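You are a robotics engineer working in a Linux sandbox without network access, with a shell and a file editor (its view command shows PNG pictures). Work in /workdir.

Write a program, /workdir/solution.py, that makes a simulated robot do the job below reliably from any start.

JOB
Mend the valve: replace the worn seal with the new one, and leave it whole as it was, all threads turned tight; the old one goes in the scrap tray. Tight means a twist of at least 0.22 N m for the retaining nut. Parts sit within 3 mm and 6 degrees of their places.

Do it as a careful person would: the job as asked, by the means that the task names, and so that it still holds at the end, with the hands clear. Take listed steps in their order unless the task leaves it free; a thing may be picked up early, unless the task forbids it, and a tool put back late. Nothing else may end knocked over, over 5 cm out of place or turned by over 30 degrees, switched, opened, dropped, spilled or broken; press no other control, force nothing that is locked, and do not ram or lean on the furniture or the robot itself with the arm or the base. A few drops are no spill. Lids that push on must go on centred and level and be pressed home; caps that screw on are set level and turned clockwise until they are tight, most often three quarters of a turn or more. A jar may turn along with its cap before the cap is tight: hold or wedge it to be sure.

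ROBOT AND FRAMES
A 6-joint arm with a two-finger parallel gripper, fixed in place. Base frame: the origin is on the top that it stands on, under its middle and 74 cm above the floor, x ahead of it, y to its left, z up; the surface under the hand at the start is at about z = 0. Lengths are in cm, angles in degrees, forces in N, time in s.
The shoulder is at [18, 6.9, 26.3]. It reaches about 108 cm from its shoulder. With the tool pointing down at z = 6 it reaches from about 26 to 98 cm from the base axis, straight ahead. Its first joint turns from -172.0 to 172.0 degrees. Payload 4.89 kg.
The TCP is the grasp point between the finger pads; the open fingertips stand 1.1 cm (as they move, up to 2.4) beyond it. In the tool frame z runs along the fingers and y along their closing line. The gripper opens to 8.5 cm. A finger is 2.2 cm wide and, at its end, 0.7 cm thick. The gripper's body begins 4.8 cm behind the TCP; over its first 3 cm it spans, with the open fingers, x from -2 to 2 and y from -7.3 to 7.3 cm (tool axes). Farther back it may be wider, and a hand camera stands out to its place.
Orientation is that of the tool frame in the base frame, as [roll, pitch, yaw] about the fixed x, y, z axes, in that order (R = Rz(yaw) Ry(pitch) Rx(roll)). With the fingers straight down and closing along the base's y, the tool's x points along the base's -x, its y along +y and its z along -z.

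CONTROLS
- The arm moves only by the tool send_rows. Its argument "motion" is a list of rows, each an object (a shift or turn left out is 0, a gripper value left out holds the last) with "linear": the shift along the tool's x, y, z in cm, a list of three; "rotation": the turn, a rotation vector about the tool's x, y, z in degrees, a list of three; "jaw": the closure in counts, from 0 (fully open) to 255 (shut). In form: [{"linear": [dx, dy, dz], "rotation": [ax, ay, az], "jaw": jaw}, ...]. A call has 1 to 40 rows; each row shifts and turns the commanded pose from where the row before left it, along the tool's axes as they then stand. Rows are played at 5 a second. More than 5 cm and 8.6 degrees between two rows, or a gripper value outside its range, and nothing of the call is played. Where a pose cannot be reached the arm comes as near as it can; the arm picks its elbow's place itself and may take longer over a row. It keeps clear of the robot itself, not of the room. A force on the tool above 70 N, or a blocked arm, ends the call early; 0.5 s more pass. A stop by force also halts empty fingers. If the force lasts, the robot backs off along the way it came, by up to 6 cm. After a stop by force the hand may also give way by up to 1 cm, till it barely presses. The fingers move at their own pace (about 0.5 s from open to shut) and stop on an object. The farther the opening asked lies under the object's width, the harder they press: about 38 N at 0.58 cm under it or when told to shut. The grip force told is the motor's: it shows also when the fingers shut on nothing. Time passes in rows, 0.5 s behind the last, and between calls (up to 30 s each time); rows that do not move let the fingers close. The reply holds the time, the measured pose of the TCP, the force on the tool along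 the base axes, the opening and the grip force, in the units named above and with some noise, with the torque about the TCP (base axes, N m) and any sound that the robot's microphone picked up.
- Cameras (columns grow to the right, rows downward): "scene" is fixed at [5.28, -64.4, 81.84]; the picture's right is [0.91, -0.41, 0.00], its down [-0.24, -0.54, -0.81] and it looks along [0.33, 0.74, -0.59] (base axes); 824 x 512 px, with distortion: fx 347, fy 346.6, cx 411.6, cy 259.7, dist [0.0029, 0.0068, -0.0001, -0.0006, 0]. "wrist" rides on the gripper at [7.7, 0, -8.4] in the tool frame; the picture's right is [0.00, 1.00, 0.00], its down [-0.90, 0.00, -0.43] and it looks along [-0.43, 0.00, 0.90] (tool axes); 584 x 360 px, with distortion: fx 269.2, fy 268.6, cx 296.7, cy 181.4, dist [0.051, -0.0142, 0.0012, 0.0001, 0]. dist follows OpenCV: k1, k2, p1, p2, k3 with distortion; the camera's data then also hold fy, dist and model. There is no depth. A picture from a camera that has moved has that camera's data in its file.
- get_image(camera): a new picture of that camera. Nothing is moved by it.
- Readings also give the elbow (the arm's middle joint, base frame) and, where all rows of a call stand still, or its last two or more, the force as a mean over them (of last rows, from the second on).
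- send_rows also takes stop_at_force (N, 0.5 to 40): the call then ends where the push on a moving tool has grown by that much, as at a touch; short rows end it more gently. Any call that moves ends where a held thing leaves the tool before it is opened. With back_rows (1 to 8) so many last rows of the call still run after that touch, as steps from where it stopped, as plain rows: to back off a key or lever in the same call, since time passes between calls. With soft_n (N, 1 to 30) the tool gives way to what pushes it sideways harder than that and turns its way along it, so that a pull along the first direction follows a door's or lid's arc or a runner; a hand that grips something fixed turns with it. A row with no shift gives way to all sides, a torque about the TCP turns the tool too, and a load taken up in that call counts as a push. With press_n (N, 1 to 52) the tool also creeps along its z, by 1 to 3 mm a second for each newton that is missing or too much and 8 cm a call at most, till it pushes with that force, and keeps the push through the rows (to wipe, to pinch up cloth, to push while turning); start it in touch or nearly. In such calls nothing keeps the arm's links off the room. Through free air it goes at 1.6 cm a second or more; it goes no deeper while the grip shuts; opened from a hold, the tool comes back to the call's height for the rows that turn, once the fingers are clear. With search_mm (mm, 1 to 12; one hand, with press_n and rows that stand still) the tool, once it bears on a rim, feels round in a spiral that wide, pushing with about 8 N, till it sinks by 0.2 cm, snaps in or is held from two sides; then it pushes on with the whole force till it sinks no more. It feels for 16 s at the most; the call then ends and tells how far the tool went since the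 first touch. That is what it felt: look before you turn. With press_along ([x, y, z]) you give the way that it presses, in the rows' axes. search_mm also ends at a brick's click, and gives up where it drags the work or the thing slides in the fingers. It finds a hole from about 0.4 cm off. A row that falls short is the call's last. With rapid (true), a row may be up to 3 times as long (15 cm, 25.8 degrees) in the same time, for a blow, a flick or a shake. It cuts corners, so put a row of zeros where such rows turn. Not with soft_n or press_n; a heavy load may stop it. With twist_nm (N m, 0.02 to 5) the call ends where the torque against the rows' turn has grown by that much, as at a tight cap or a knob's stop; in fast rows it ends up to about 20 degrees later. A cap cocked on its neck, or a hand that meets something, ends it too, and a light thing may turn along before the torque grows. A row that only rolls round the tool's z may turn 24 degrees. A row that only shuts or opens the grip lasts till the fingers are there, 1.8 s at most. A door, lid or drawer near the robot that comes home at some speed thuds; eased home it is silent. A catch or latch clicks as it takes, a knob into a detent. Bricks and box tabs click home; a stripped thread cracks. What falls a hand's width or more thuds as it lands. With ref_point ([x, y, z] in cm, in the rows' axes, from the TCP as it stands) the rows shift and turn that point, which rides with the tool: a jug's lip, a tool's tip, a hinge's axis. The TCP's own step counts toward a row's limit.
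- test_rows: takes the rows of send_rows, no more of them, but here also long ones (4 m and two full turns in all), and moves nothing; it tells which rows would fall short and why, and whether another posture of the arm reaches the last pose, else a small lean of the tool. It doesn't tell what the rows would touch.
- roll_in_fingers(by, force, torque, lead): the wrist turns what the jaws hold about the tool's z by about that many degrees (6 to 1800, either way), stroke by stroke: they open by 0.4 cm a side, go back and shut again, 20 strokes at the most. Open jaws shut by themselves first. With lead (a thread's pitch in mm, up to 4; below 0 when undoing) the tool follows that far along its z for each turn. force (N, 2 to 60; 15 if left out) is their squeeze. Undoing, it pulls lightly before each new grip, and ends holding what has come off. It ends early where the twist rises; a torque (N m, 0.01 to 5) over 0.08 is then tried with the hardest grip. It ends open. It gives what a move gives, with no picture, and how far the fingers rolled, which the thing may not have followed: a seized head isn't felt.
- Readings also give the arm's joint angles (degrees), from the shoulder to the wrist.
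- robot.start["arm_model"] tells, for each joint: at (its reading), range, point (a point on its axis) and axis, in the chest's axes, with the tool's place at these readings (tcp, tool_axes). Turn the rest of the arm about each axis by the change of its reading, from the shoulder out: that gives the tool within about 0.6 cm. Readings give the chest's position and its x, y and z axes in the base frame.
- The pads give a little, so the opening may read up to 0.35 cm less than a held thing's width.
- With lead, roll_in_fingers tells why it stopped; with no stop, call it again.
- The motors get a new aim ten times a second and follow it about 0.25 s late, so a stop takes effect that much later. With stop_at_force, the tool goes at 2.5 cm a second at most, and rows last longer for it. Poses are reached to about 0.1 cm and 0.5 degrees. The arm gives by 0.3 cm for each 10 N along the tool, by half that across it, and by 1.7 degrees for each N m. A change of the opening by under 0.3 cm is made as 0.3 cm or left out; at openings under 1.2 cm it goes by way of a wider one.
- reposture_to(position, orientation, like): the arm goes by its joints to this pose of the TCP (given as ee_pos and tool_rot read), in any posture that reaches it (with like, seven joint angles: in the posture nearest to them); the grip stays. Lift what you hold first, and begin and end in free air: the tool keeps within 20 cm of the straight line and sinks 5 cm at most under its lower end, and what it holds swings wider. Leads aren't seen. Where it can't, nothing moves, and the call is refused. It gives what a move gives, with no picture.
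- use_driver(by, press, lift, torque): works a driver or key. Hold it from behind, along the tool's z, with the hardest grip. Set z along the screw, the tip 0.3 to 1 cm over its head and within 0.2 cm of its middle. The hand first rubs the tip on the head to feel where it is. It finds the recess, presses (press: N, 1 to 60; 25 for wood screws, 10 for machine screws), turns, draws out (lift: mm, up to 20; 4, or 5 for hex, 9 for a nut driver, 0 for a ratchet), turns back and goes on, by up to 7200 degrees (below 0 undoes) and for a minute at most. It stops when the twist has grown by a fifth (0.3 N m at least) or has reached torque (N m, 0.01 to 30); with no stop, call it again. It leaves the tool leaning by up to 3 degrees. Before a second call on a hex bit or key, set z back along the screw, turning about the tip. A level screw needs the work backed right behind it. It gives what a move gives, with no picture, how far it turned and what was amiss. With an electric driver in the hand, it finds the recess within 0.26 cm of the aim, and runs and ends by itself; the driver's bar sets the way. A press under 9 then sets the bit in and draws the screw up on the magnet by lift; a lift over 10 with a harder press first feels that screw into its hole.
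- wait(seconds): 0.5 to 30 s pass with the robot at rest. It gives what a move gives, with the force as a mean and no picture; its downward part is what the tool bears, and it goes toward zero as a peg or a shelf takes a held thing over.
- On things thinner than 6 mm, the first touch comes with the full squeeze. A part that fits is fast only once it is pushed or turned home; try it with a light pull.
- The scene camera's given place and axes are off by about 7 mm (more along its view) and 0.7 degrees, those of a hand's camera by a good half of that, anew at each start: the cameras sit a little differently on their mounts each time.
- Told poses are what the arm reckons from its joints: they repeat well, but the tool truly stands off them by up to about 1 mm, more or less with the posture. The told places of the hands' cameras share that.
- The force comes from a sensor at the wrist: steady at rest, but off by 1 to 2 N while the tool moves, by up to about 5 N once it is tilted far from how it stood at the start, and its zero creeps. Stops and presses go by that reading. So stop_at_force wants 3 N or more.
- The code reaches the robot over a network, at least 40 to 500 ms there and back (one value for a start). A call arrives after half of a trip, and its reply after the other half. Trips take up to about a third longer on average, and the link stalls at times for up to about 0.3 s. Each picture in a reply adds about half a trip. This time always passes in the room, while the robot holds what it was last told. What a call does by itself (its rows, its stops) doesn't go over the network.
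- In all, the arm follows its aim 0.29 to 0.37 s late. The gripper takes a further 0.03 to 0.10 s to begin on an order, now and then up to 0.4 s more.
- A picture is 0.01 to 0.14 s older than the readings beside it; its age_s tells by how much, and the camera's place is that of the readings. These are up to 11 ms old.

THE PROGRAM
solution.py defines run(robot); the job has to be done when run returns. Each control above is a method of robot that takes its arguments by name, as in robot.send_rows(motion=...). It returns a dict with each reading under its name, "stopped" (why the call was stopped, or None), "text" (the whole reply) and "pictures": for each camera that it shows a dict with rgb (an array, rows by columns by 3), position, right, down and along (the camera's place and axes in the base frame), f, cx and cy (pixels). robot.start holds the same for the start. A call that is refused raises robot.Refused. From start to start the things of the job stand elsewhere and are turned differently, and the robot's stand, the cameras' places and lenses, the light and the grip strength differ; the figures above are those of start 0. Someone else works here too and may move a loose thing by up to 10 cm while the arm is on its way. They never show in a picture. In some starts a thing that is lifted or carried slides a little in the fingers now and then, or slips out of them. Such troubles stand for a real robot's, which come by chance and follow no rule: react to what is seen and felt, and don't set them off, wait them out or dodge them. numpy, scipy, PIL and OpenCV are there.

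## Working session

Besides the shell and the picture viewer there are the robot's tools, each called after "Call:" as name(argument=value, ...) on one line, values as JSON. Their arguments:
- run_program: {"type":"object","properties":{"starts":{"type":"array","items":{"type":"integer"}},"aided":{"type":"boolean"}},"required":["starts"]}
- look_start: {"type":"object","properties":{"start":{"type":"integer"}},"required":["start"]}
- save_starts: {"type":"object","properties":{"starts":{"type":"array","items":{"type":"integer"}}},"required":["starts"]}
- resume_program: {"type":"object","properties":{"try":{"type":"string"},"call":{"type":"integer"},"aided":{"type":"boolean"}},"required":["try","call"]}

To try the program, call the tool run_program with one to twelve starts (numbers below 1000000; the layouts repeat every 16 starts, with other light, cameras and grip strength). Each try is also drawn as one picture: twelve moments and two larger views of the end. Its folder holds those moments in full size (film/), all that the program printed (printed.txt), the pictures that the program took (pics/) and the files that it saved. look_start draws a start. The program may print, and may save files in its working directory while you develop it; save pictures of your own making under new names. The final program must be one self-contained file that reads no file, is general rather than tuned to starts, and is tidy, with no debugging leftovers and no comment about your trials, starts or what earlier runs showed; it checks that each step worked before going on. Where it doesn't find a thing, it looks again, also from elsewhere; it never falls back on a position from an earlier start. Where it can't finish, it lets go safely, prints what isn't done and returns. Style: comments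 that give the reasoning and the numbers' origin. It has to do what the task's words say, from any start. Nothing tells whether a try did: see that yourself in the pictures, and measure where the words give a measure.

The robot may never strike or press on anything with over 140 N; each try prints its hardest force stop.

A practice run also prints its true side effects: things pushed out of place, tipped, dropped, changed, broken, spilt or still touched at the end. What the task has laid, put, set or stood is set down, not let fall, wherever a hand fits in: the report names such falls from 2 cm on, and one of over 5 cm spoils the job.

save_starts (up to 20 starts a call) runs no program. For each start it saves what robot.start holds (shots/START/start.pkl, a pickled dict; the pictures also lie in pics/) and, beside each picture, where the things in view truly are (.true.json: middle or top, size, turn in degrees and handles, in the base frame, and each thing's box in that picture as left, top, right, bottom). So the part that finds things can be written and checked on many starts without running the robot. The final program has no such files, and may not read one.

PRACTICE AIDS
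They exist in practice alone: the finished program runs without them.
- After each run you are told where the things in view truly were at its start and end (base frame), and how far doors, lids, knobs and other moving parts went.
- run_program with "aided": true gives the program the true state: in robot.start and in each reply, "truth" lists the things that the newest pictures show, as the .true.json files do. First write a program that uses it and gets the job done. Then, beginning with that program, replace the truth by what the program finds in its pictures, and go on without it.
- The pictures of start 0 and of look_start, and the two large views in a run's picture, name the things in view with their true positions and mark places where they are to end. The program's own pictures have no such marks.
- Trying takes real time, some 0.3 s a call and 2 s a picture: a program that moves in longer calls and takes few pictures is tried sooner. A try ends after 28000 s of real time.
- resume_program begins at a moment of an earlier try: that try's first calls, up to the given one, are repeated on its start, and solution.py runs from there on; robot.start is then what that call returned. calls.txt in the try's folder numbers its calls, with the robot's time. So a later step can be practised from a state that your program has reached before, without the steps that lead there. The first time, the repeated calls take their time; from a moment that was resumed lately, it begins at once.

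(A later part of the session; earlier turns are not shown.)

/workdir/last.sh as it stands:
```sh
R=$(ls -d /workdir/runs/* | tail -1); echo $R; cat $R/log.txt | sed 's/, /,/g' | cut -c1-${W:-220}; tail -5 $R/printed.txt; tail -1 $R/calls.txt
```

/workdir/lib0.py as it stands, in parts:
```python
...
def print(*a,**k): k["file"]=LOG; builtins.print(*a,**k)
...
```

View /workdir/v/a.png

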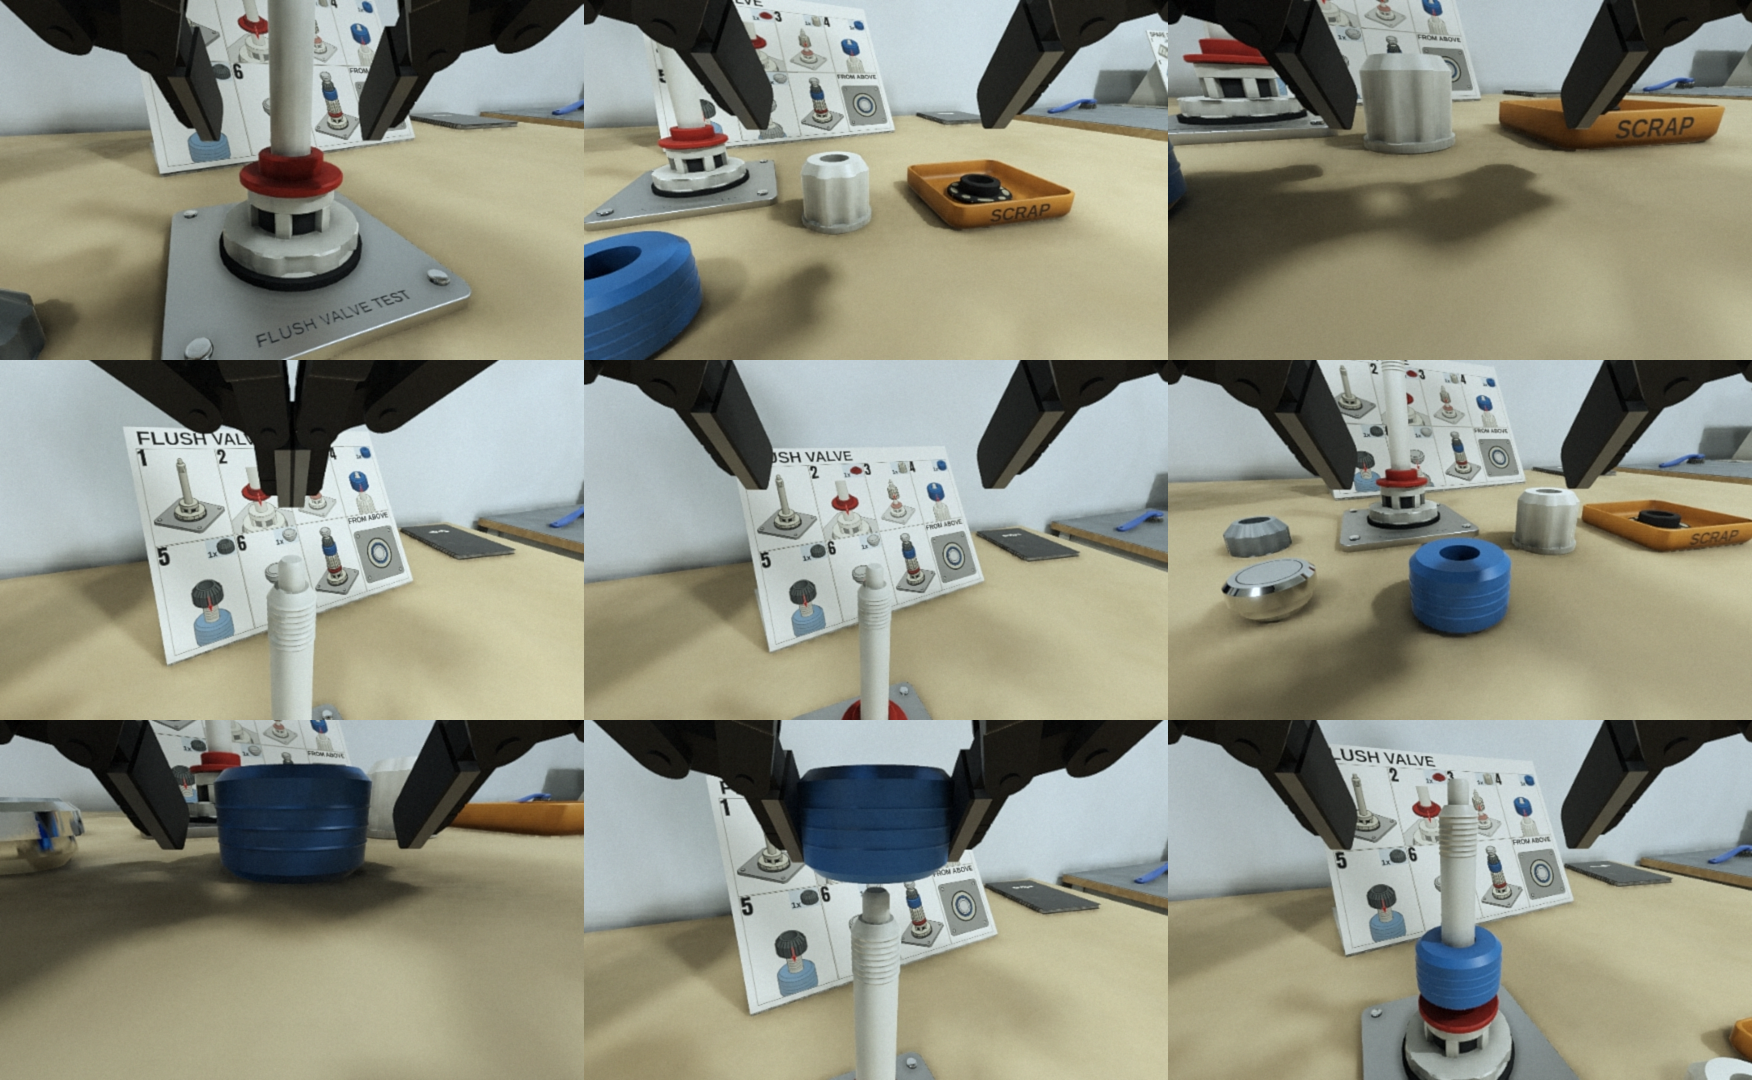

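Call:
resume_program(try="012_start4", call=291, aided=true)

```text
start 4: the program ran to its end; ended at 956 s after 107 calls; force stops 0; side effects: valve nut is still touched; picture: runs/013_start4/film.png
truly, at the start (base frame, cm): new seal middle [62.9, 2.4, 0.8], turned -66.0 degrees; piston middle [50.0, -3.2, 9.2], turned 0.0 degrees; float middle [50.0, -3.2, 13.6], turned 0.0 degrees; retaining nut middle [50.0, -3.2, 16.7], turned 0.0 degrees; flush button middle [50.0, -3.2, 20.0], turned 0.0 degrees; worn seal middle [50.0, -3.2, 5.8], turned 0.0 degrees; valve scrap top [75.2, -15.3, 0.4], turned -7.0 degrees
truly, at the end (base frame, cm): new seal middle [50.0, -3.2, 5.8], turned -66.0 degrees; piston middle [61.6, -14.4, 2.6], turned 5.0 degrees; float middle [50.0, -3.2, 8.4], turned -7.0 degrees; retaining nut middle [50.0, -3.2, 16.7], turned 91.0 degrees; flush button middle [40.0, -18.0, 1.3], turned 0.0 degrees; worn seal middle [75.3, -15.3, 1.2], turned -2.0 degrees; valve scrap top [75.2, -15.3, 0.4], turned -7.0 degrees; scrap tray middle [75.2, -15.3, 1.1], turned -7.0 degrees; leaflet middle [60.8, 27.2, 13.3], turned 8.0 degrees
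```

```bash
cd /workdir; W=250 bash last.sh | sed 's/\[50[^]]*\] //'
```

```text
/workdir/runs/013_start4
## g 798.5 [-179.6,-0.4,77.7] F [-0.25,-0.71,1.17] T [0.1,-0.08,-0.01] w 4.64 g 41.5 [] 
[0.0,0.0,0.0,-0.01,-0.01]
## t 807.7 [-179.6,-0.4,76.1] F [-0.14,-0.84,0.96] T [0.06,0.02,0.72] w 4.64 g 41.9 [] 
[0.73,0.67,0.65,0.63,0.61] 
## t 816.9 [-179.7,-0.6,74.0] F [-0.27,-0.44,0.97] T [0.06,-0.14,1.21] w 4.64 g 42.1 [] 
[1.15,1.11,1.03,1.01,0.98] 
## t 826.0 [-179.6,-0.3,70.6] F [0.41,-0.76,0.82] T [0.1,-0.04,1.06] w 4.72 g 42.2 [] 
[1.02,1.0,0.88,0.83,0.75] 
## t 835.0 [-179.7,-0.4,67.1] F [0.67,-0.48,0.99] T [0.12,0.01,0.85] w 4.76 g 41.5 [] 
[0.85,0.84,0.74,0.75,0.77] {'centre': [50.0,-3.2,16.7],'yaw': 91.0,'tilt': 0}
## t 844.9 [-179.7,-0.5,64.0] F [0.26,-0.45,0.86] T [0.11,0.05,0.75] w 4.8 g 41.6 [] 
[0.73,0.69,0.66,0.6,0.57] 
## t 854.1 [-179.7,-0.2,60.7] F [-0.12,-0.51,1.05] T [0.09,-0.02,0.6] w 4.8 g 41.6 [] 
[0.57,0.5,0.43,0.39,0.31] 
## t 863.2 [-179.5,-0.4,57.6] F [1.41,0.62,0.71] T [0.11,-0.15,0.46] w 4.8 g 41.5 [] 
[0.39,0.42,0.41,0.41,0.39] 
## t 872.4 [-179.4,-0.5,54.5] F [-0.13,-0.68,0.91] T [0.12,-0.06,0.38] w 4.76 g 41.8 [] 
[0.33,0.34,0.26,0.23,0.19] {'centre': [50.0,-3.2,16.7],'yaw': 91.0,'tilt': 0}
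## t 882.2 [-179.5,-0.1,51.1] F [0.17,-0.96,0.81] T [0.12,0.04,0.2] w 4.72 g 42.1 [] 
[0.18,0.17,0.16,0.13,0.05] 
## t 892.3 [-179.5,-0.1,47.9] F [-0.17,-0.91,1.04] T [0.07,-0.07,0.14] w 4.68 g 42.2 [] 
[0.09,0.06,0.04,0.03,0.02] 
## t 901.4 [-179.7,-0.2,44.0] F [1.79,0.53,0.67] T [0.02,-0.07,1.16] w 4.68 g 41.8 [] 
[1.11,1.02,1.0,0.97,0.94] 
## t 910.5 [-179.7,-0.3,37.2] F [-0.14,-0.68,0.9] T [-0.01,-0.05,0.79] w 4.76 g 41.8 [] 
[0.77,0.74,0.72,0.7,0.55] {'centre': [50.0,-3.2,16.7],'yaw': 91.0,'tilt': 0}
## t 920.4 [-179.6,0.1,30.8] F [0.25,-1.14,0.74] T [0.11,0.01,0.63] w 4.8 g 42.0 [] 
[0.63,0.59,0.45,0.5,0.38] 
## t 929.6 [-179.6,-0.1,24.2] F [0.17,-0.75,0.97] T [0.03,-0.1,0.37] w 4.76 g 42.1 [] 
[0.35,0.31,0.27,0.21,0.18] 
## t 938.7 [-179.6,0.1,17.9] F [0.82,-1.41,0.58] T [0.08,-0.07,0.22] w 4.68 g 41.7 [] 
[0.18,0.14,0.14,0.11,0.09] 
## t 947.9 [-179.8,0.1,13.8] F [1.85,-3.22,0.7] T [-0.01,-0.18,1.15] w 4.68 g 41.7 [] 
[1.12,1.08,1.05,1.02,1.0] {'centre': [50.0,-3.2,16.7],'yaw': 91.0,'tilt': 0}
398 955.7 s get_image
```

```bash
cd /workdir; cat > geo.py <<'E'
import numpy as np, cv2, json
from scipy.spatial.transform import Rotation as Rot
def load(f):
    c=json.load(open(f.replace('.png','.json'))); c['rgb']=cv2.imread(f)[:,:,::-1].copy()
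    for k in('position','right','down','along','dist'): c[k]=np.array(c[k],float)
    return c
def pose(c,m=np.zeros(6)):
    A=np.stack([c['right'],c['down'],c['along']],1); U,_,Vt=np.linalg.svd(A); A=U@Vt
    return c['position']+A@m[:3], A@Rot.from_rotvec(np.radians(m[3:])).as_matrix()
def proj(c,P,m=np.zeros(6)):
    p,A=pose(c,m); q=(np.asarray(P,float)-p)@A
    x=q[...,0]/q[...,2];y=q[...,1]/q[...,2];r=x*x+y*y;k1,k2,p1,p2,k3=c['dist']
    s=1+r*(k1+r*(k2+r*k3))
    return np.stack([c['f']*(x*s+2*p1*x*y+p2*(r+2*x*x))+c['cx'],c['fy']*(y*s+p1*(r+2*y*y)+2*p2*x*y)+c['cy']],-1)
def rect(c,ctr,half,z,res=0.05,m=np.zeros(6)):
    g=np.arange(-half,half,res); X,Y=np.meshgrid(ctr[0]+g,ctr[1]-g)
    uv=proj(c,np.stack([X,Y,0*X+z],-1),m).astype(np.float32)
    return cv2.remap(c['rgb'],uv[...,0],uv[...,1],cv2.INTER_CUBIC)
E
python3 - <<'E'
from geo import *
import glob
fs=['runs/003_start4/pics/029_wrist.png','runs/002_start4/pics/017_wrist.png','runs/004_start4/pics/'+sorted(f.split('/')[-1] for f in glob.glob('runs/004_start4/pics/*wrist.png'))[2],'runs/009_start4/pics/214_wrist.png','runs/002_start4/pics/000_wrist.png','runs/002_start4/pics/013_wrist.png']
ims=[]
for f in fs:
    im=rect(load(f),(50,-3.2),10,1.0,0.04)
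    for k in range(0,501,50):
        cv2.line(im,(k,0),(k,500),(0,255,0),1) if k%250==0 else cv2.line(im,(k,245),(k,255),(0,255,0),1)
        cv2.line(im,(0,k),(500,k),(0,255,0),1) if k%250==0 else cv2.line(im,(245,k),(255,k),(0,255,0),1)
    ims.append(im)
cv2.imwrite('v/a.png',np.vstack([np.hstack(ims[:3]),np.hstack(ims[3:])])[:,:,::-1])
E
```

```text
(no output)
```

View /workdir/v/a.png

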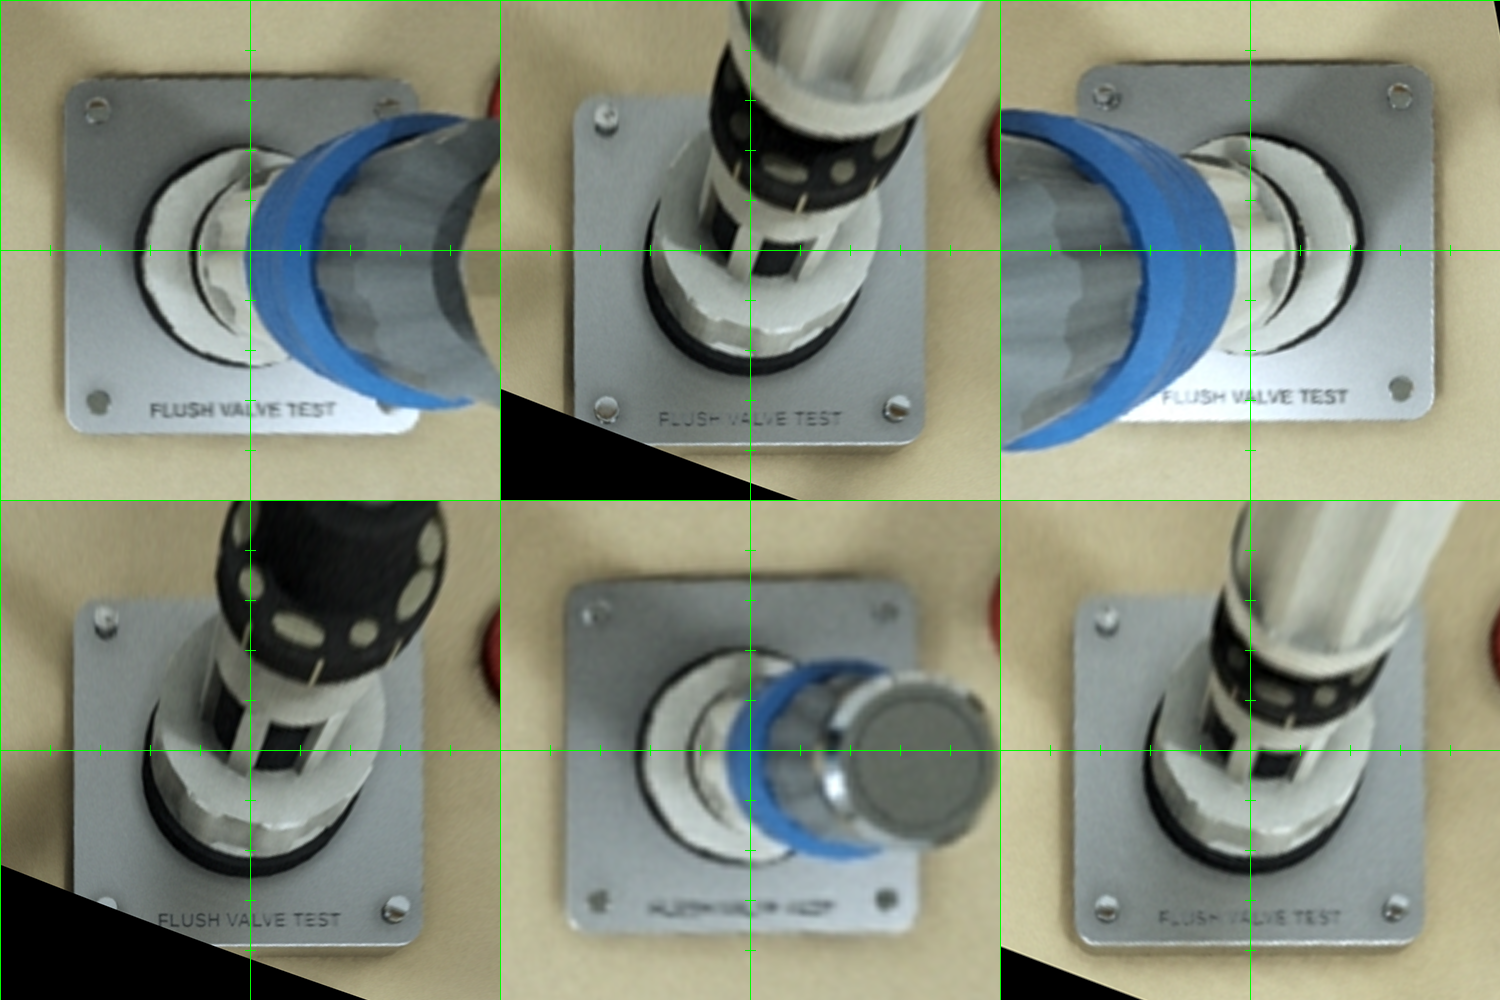

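```bash
cd /workdir; cat > cal0.py <<'E'
from geo import *
import glob
from scipy.optimize import least_squares
from scipy.ndimage import map_coordinates
fs=['runs/003_start4/pics/029_wrist.png','runs/003_start4/pics/050_wrist.png','runs/002_start4/pics/017_wrist.png','runs/009_start4/pics/214_wrist.png','runs/009_start4/pics/217_wrist.png','runs/002_start4/pics/000_wrist.png','runs/002_start4/pics/013_wrist.png','runs/011_start4/pics/281_wrist.png']+sorted(glob.glob('runs/004_start4/pics/*wrist.png'))[2:]
C=[load(f) for f in fs]
for c in C:
    l=cv2.cvtColor(cv2.GaussianBlur(c['rgb'].astype(np.float32)/255,(0,0),0.7),cv2.COLOR_RGB2Lab); c['lab']=l*[0.3,2,2]
t=np.linspace(-5.5,5.5,16)
def model(x,c):
    P=[];T=[]
    for d in ([1,0],[0,1],[-1,0],[0,-1]):
        d=np.array(d+[0.]);e=np.array([-d[1],d[0],0]);V=np.array([x[6],x[7],0])
        if (c['position']-V)@d>7.5: continue
        P.append(V+d*x[8]+t[:,None]*e+[0,0,x[9]]);T.append(np.tile(e,(len(t),1)))
    return np.vstack(P),np.vstack(T)
x=np.array([0,0,0,0,0,0,50,-3.2,7,1.0])
for k in (12,8,5,3,3,2):
    obs=[]
    for c in C:
        P,T=model(x,c);uv=proj(c,P,x[:6]);tt=proj(c,P+0.01*T,x[:6])-uv;n=tt[:,::-1]*[1,-1]/np.linalg.norm(tt,axis=1)[:,None]
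        s=np.arange(-k-1,k+1.01,0.25);q=uv[:,None]+s[None,:,None]*n[:,None]
        I=np.stack([map_coordinates(c['lab'][...,j],[q[...,1],q[...,0]],order=1) for j in range(3)],-1)
        e=np.linalg.norm(I[:,8:]-I[:,:-8],axis=-1);b=e.argmax(1);ok=(e.max(1)>6)&(uv[:,0]>5)&(uv[:,0]<578)&(uv[:,1]>5)&(uv[:,1]<354)&(b>0)&(b<e.shape[1]-1)
        obs.append((uv+s[4:-4][b][:,None]*n,n,ok))
    def res(y):
        r=[((proj(c,model(y,c)[0],y[:6])-o)*n).sum(1)[ok] for c,(o,n,ok) in zip(C,obs)]
        return np.concatenate(r+[y[:3]/0.3,y[3:6]/0.3])
    r=least_squares(res,x,loss='cauchy',f_scale=max(k/4,0.5));x=r.x;print(k,x.round(3),np.median(abs(r.fun)),len(r.fun))
np.save('m4.npy',x)
E
python3 cal0.py
cat > side.py <<'E'
from geo import *
import sys
x=np.load('m4.npy')
def side(f,ctr,z0,z1,half=4.0,res=0.0125):
    c=load(f); p,A=pose(c,x[:6]); d=np.array(ctr+[0])-p; d[2]=0; d/=np.linalg.norm(d); e=np.array([d[1],-d[0],0])
    a,z=np.meshgrid(np.arange(-half,half,res),np.arange(z1,z0,-res))
    uv=proj(c,np.array(ctr+[0])+a[...,None]*e+z[...,None]*np.array([0,0,1.]),x[:6]).astype(np.float32)
    return cv2.remap(c['rgb'],uv[...,0],uv[...,1],cv2.INTER_CUBIC)
def rings(f,items,box,s=5):
    c=load(f);im=cv2.resize(c['rgb'],None,fx=s,fy=s,interpolation=cv2.INTER_CUBIC); im=(255*(im/255.)**0.75).astype(np.uint8)
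    a=np.linspace(0,2*np.pi,60)
    for ctr,prof in items:
        for r,z in prof:
            uv=(proj(c,np.stack([ctr[0]+r*np.cos(a),ctr[1]+r*np.sin(a),ctr[2]+z+0*a],1),x[:6])+0.5)*s-0.5
            for q in uv: cv2.circle(im,tuple(np.round(q).astype(int)),1,(0,255,0),-1)
    return im[box[1]*s:box[3]*s,box[0]*s:box[2]*s][::-1,::-1]
E
```

```text
Traceback (most recent call last):
  File "/workdir/cal0.py", line 29, in <module>
    r=least_squares(res,x,loss='cauchy',f_scale=max(k/4,0.5));x=r.x;print(k,x.round(3),np.median(abs(r.fun)),len(r.fun))
  File "/workdir/cal0.py", line 27, in res
    r=[((proj(c,model(y,c)[0],y[:6])-o)*n).sum(1)[ok] for c,(o,n,ok) in zip(C,obs)]
         ~~~~~~~~~~~~~~~~~~~~~~~~~~~^~
ValueError: operands could not be broadcast together with shapes (64,2) (48,2) 
```

```bash
cd /workdir; sed -i "s/if (c\['position'\]-V)@d>7.5/if (c['position']-[50,-3.2,0])@d>7.5/" cal0.py; python3 cal0.py; python3 - <<'E'
from side import *
V=[float(x[6]),float(x[7])]
def grid(im,z1,half=4.0,res=0.0125):
    im=(255*(im/255.)**0.7).astype(np.uint8)
    for z in np.arange(np.floor(z1),z1-im.shape[0]*res,-0.5):
        y=int(round((z1-z)/res))
        for a in np.arange(-3.5,3.6,0.5):
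            cv2.circle(im,(int(round((a+half)/res)),y),2 if a%1==0 and z%1==0 else 1,(0,255,0),-1)
        if z%1==0: cv2.putText(im,'%d'%z,(2,y+5),0,0.6,(255,255,0),2)
    return im
ims=[grid(side(f,V,z0,z0+7),z0+7) for f,z0 in (('runs/002_start4/pics/015_wrist.png',15),('runs/009_start4/pics/212_wrist.png',14),('runs/009_start4/pics/169_wrist.png',10),('runs/009_start4/pics/191_wrist.png',5.5),('runs/011_start4/pics/281_wrist.png',0.5),('runs/011_start4/pics/262_wrist.png',14))]
cv2.imwrite('v/a.png',np.vstack([np.hstack(ims[:3]),np.hstack(ims[3:])])[:,:,::-1])
E
```

```text
12 [ 2.1700e-01 -1.2000e-02  6.1400e-01 -2.0200e-01  1.6000e-02  1.1400e-01
  4.9997e+01 -3.1620e+00  7.0880e+00  6.5000e-01] 0.27525378382483634 502
8 [ 0.26   0.06   0.681 -0.074 -0.058  0.132 49.97  -3.173  7.065  0.698] 0.25661949232798803 491
5 [ 2.6800e-01  1.0500e-01  6.6300e-01 -2.9000e-02 -7.2000e-02  1.6900e-01
  4.9956e+01 -3.1750e+00  7.0620e+00  7.3600e-01] 0.23782131620346533 477
3 [ 2.6300e-01  1.4300e-01  6.6500e-01  2.6000e-02 -7.5000e-02  2.1200e-01
  4.9952e+01 -3.1760e+00  7.0540e+00  7.6400e-01] 0.23869044534154155 464
3 [ 2.6100e-01  1.3700e-01  6.5500e-01  8.0000e-03 -7.2000e-02  2.0700e-01
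  4.9953e+01 -3.1760e+00  7.0550e+00  7.6500e-01] 0.24892828154438967 465
2 [ 2.5700e-01  1.3600e-01  6.7100e-01  1.5000e-02 -7.2000e-02  2.1000e-01
  4.9956e+01 -3.1770e+00  7.0490e+00  7.6800e-01] 0.24446888812440942 460
```

View /workdir/v/a.png

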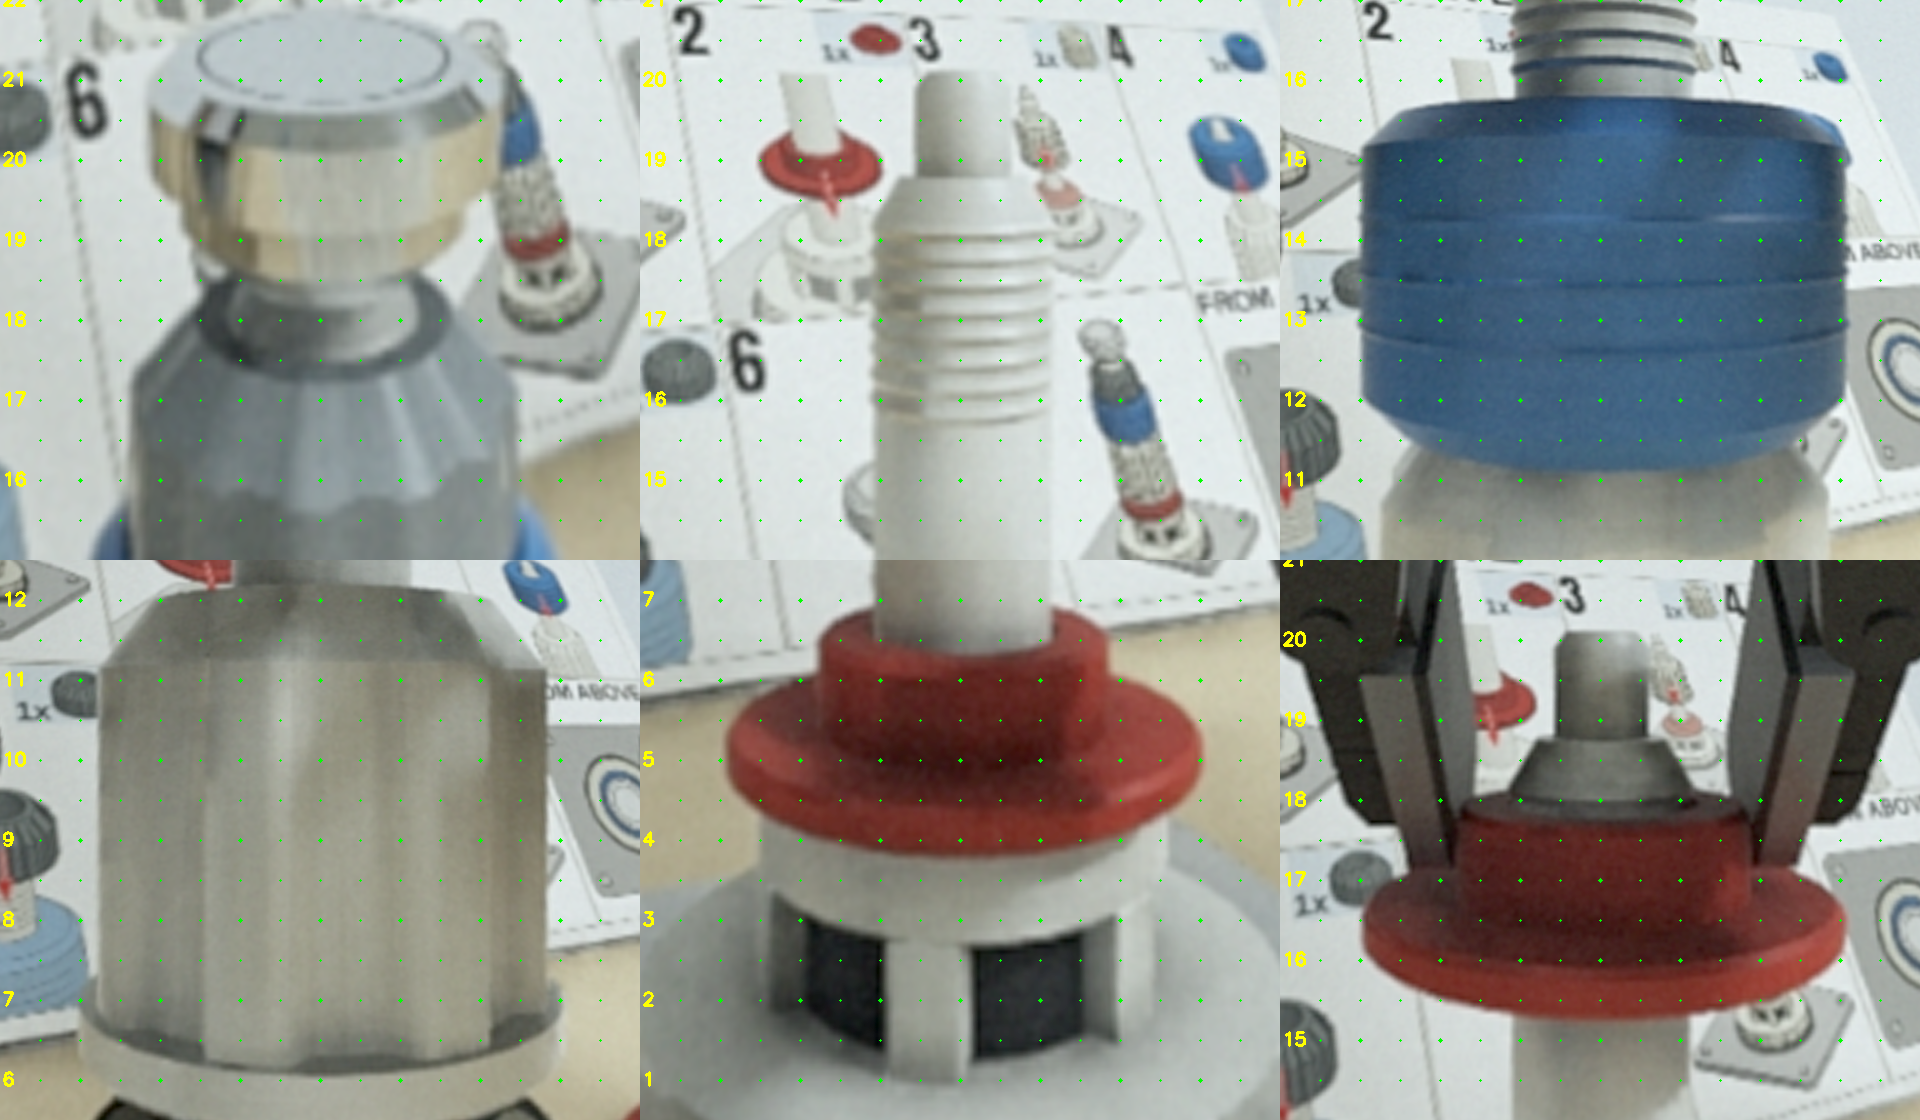

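```bash
cd /workdir; cat > aided.py <<'E'
import numpy as np, json
from scipy.spatial.transform import Rotation as Rot
LOG=open('log.txt','w',buffering=1)
def log(*a): print(*a,file=LOG)
Z=np.array([0,0,1.])
def orient(az,tilt): return Rot.from_euler('z',az,degrees=True).as_matrix()@np.diag([-1.,1,-1])@Rot.from_euler('y',-tilt,degrees=True).as_matrix()
def U(az): return np.array([np.cos(np.radians(az)),np.sin(np.radians(az)),0])
def J(w): return int(np.clip(round((8.52-w)/8.52*255),0,255))
CAM=np.array([7.7,0,-8.4]); ALONG=np.array([-0.43,0,0.90]);ALONG/=np.linalg.norm(ALONG)
class Arm:
    def __init__(s,robot):
        s.r=robot; s.last=robot.start; s.az=0; s.tilt=0; s.sync(); s.held=None; s.T={}; s.note(s.last); s.n=0
    def note(s,r):
        for t in r.get('truth',[]):
            if 'centre' in t: s.T[t['name']]=t
            elif t['name']=='valve scrap': s.T['tray']={'centre':t['top'],'yaw':t['yaw'],'tilt':0}
    def sync(s):
        s.p=np.array(s.last['ee_pos'],float); s.R=Rot.from_euler('xyz',s.last['tool_rot'],degrees=True).as_matrix()
        a=np.degrees(np.arctan2(-s.R[0,1],s.R[1,1])); s.az+=(a-s.az+180)%360-180
    def got(s,r,tag=''):
        s.last=r; s.note(r); s.n+=1
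        extra=[l[:90] for l in r['text'].split('\n') if l.startswith(('heard','out of','fingers r'))]
        h=''
        if s.held:
            t=s.T[s.held]; h=(np.round(np.array(t['centre'])-r['ee_pos'],1).tolist(),t['tilt'],t['yaw'])
        log(s.n,tag,r['clock'],r['ee_pos'],'F',r.get('mean force',r['contact_force']),'Tz',r['ft_torque'][2],'w',r['grip_width'],r['grip_force'],h,extra or '',(r['stopped'] or '')[:70])
        return r
    def go(s,p,az=None,tilt=None,step=4.0,jaw=None,hold=0,tag='go',**kw):
        az=s.az if az is None else az; tilt=s.tilt if tilt is None else tilt; p=np.array(p,float)
        n=int(max(1,np.ceil(np.linalg.norm(p-s.p)/step),np.ceil(np.hypot(az-s.az,tilt-s.tilt)/7)))
        rows=[];R=s.R
        for i in range(1,n+1):
            Rn=orient(s.az+(az-s.az)*i/n,s.tilt+(tilt-s.tilt)*i/n)
            rows.append({'linear':(R.T@(p-s.p)/n).tolist(),'rotation':Rot.from_matrix(R.T@Rn).as_rotvec(degrees=True).tolist()});R=Rn
        rows+=[{'linear':[0,0,0]}]*hold
        if jaw is not None: rows[0]['jaw']=jaw
        for i in range(0,len(rows),40):
            r=s.got(s.r.send_rows(motion=rows[i:i+40],**kw),tag)
            if r['stopped']: break
        if 'out of reach' in r['text']: raise RuntimeError('reach')
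        if r['stopped']:
            d=(p-s.p)/max(np.linalg.norm(p-s.p),1e-6); p=s.p+d*((np.array(r['ee_pos'])-s.p)@d)
        s.p=p;s.R=R;s.az=az;s.tilt=tilt
        return r
    def jaw(s,j,tag='jaw'): return s.got(s.r.send_rows(motion=[{'jaw':j}]+[{'linear':[0,0,0]}]*2),tag)
    def look(s,tag):
        r=s.r.get_image(camera='wrist'); s.note(r); s.n+=1
        pic=r['pictures']['wrist']
        META.append(dict(tag=tag,call=s.n,pos=[float(v) for v in pic['position']],ee=s.last['ee_pos'],rot=s.last['tool_rot'],w=s.last['grip_width'],held=s.held,truth=r['truth']))
        json.dump(META,open('meta.json','w'))
    def view(s,target,az,tilt,dist,tag):
        R=orient(az,tilt); s.go(np.array(target)-R@(ALONG*dist+CAM),az,tilt,hold=1); s.look(tag)
    def pos(s,name): return np.array(s.T[name]['centre'][:2]+[0.])
META=[]
# name: foot on valve, height, width, tilt, tcp above foot, tcp behind the axis
PARTS={'flush button':(18.8,2.5,4.4,0,2.9,0),'retaining nut':(15.4,2.7,4.8,0,2.5,0),'float':(11.8,3.6,5.8,45,2.4,0.4),'piston':(6.6,5.2,5.4,45,3.4,0.4),'worn seal':(5,1.6,3.6,45,3.0,0.83),'new seal':(5,1.6,3.6,45,3.0,0.83)}
def run(robot):
    a=Arm(robot); robot.get_image(camera='scene'); a.n+=1
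    V=a.pos('piston'); rad=np.degrees(np.arctan2(V[1],V[0]-6)); yaw=a.T['piston']['yaw']; az=rad+65
    a.go([a.p[0],a.p[1],46])
    a.go(V-12*U(rad)+46*Z,rad,0,hold=1);a.look('over')
    a.go(V-12*U(rad)+46*Z-5*U(rad+90),rad,0,hold=1);a.look('over')
    a.go(V-6*U(rad+90)+46*Z,rad-90,0,hold=1);a.look('over')
    a.go(V+30*Z,rad-110,0,hold=1);a.look('cal')
    a.go(V+38*Z-5*U(rad),rad,0,hold=1);a.look('cal')
    a.go(V+27*Z,rad+120,0,hold=1);a.look('cal')
    a.view(V+10*Z,az,28,29,'cal')
    a.go(V+27*Z-3*U(rad),rad,0,hold=1);a.look('cal')
    ex,ey=U(yaw),U(yaw+90)
    park={'flush button':V-16*ex+1*ey,'retaining nut':V-14*ex-11*ey,'float':V-3*ex-17*ey,'piston':V+9*ex-19*ey}
    def setdown(name,P,z):
        foot,h,w,tilt,up,back=PARTS[name]; g=P-back*U(a.az)
        a.go(g+27*Z,tag='carry',hold=1)
        if name=='worn seal':
            a.go(g+14*Z,tag='carry',hold=1); a.look('tray'); g=a.pos('tray')-back*U(a.az)
        a.go(g+(up+z+2)*Z,tag='carry',hold=1); a.look('hand '+name)
        a.go(g+(up+z-0.6)*Z,step=0.25,stop_at_force=4,tag='set')
        a.held=None; a.jaw(J(min(8.5,w+2))); a.go(a.p+6*Z-(3*U(a.az) if tilt else 0),hold=1); a.look('set '+name); a.go([a.p[0],a.p[1],27])
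    for name in ('flush button','retaining nut','float','piston','worn seal'):
        log('=== off',name)
        foot,h,w,tilt,up,back=PARTS[name]; A=az if tilt else rad
        g=V-back*U(A)+(foot+up)*Z
        a.go(V+27*Z-(5*U(A) if tilt else 0),A,tilt,jaw=J(min(8.5,w+2.5)))
        if tilt: a.go(g-5*U(A)+3*Z)
        a.go(g,step=1,hold=1,stop_at_force=8); a.look('at '+name)
        if name=='retaining nut':
            a.jaw(255)
            for k in range(3):
                r=a.got(robot.roll_in_fingers(by=-1800,force=30,lead=-2),'roll'); a.sync()
                if r['stopped']: break
        else: a.jaw(255)
        a.held=name
        if name=='flush button':
            for k in range(8):
                r=a.go(a.p+0.25*Z,hold=2,tag='pull')
                if 'pop' in r['text']: break
        if name=='worn seal': a.go(a.p+2*Z,step=0.4,hold=2,tag='pull')
        a.go([a.p[0],a.p[1],21+up],step=0.8,hold=1,tag='lift'); a.look('lifted '+name)
        a.go([a.p[0],a.p[1],27])
        if a.last['grip_width']<1: log('DROPPED'); a.look('drop'); robot.get_image(camera='scene'); return
        if name=='worn seal': setdown(name,a.pos('tray'),0.4)
        else: setdown(name,park[name],0)
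    for name in ('new seal','piston','float','retaining nut','flush button'):
        log('=== on',name)
        foot,h,w,tilt,up,back=PARTS[name]; A=az if tilt else rad
        P=a.pos(name); a.go(P+27*Z-6*U(A),A,0,jaw=0,hold=1); a.look('find '+name); P=a.pos(name)
        for k in range(3):
            g=P-back*U(A)+up*Z
            a.go([g[0],g[1],27],A,tilt,jaw=J(min(8.5,w+2.5)))
            a.go(g+7*Z-(3*U(A) if tilt else 0),hold=1); a.look('pre '+name)
            if np.linalg.norm(a.pos(name)-P)<0.5: break
            log('MOVED',name,P,a.pos(name)); P=a.pos(name)
        if a.T[name]['tilt']>5: log('TIPPED',a.T[name]); return
        a.go(g,step=1,hold=1,stop_at_force=8)
        a.jaw(J(3.1) if name=='new seal' else 255); a.held=name; a.look('grip '+name)
        a.go([a.p[0],a.p[1],27],tag='carry')
        g=V-back*U(A)
        a.go(g+27*Z,tag='carry'); a.go(g+(21+up)*Z,hold=1,tag='carry'); a.look('above '+name)
        t=a.T[name]; off=V-a.pos(name)
        if np.linalg.norm(off)>2 or t['centre'][2]<20: log('DROPPED',t); robot.get_image(camera='scene'); return
        if t['tilt']>6: log('TILTED',t)
        g=a.p*[1,1,0]+off*(np.linalg.norm(off)>0.12); up=a.last['ee_pos'][2]-t['centre'][2]+h/2
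        if name=='flush button':
            a.go(g+(20.3+up)*Z); a.go(g+(18.8+up-1.5)*Z,step=0.1,stop_at_force=4,tag='touch')
            for k in range(12):
                r=a.go(a.p-0.2*Z,hold=2,tag='push')
                if r['mean force'][2]>45: break
            a.go(np.array(r['ee_pos']))
        elif name=='retaining nut':
            a.go(g+(16+up)*Z,step=0.2,stop_at_force=5,tag='touch')
            for k in range(3):
                r=a.got(robot.roll_in_fingers(by=1800,force=20,lead=2,torque=0.4),'roll'); a.sync()
                if r['stopped']: break
        elif name=='new seal':
            a.go(g+(16.5+up)*Z,step=0.2,hold=2,tag='on'); a.jaw(255)
            a.go(g+(foot+1+up)*Z,step=0.6,hold=2,tag='slide')
            a.go(g+(foot-1.5+up)*Z,step=0.2,stop_at_force=12,tag='seat')
        else:
            a.go(g+(17+up)*Z,step=0.3,hold=2,stop_at_force=10,tag='on')
            a.go(g+(foot-0.6+up)*Z,step=0.4,stop_at_force=8,tag='seat')
        a.held=None; a.jaw(J(min(8.5,w+2.5))); a.go(a.p+(3*Z-5*U(A) if tilt else 4*Z),hold=1); a.look('put '+name); log(a.T[name]); a.go([a.p[0],a.p[1],27])
    a.view(V+10*Z,az,28,29,'end')
E
cp aided.py solution.py
```

```text
(no output)
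```

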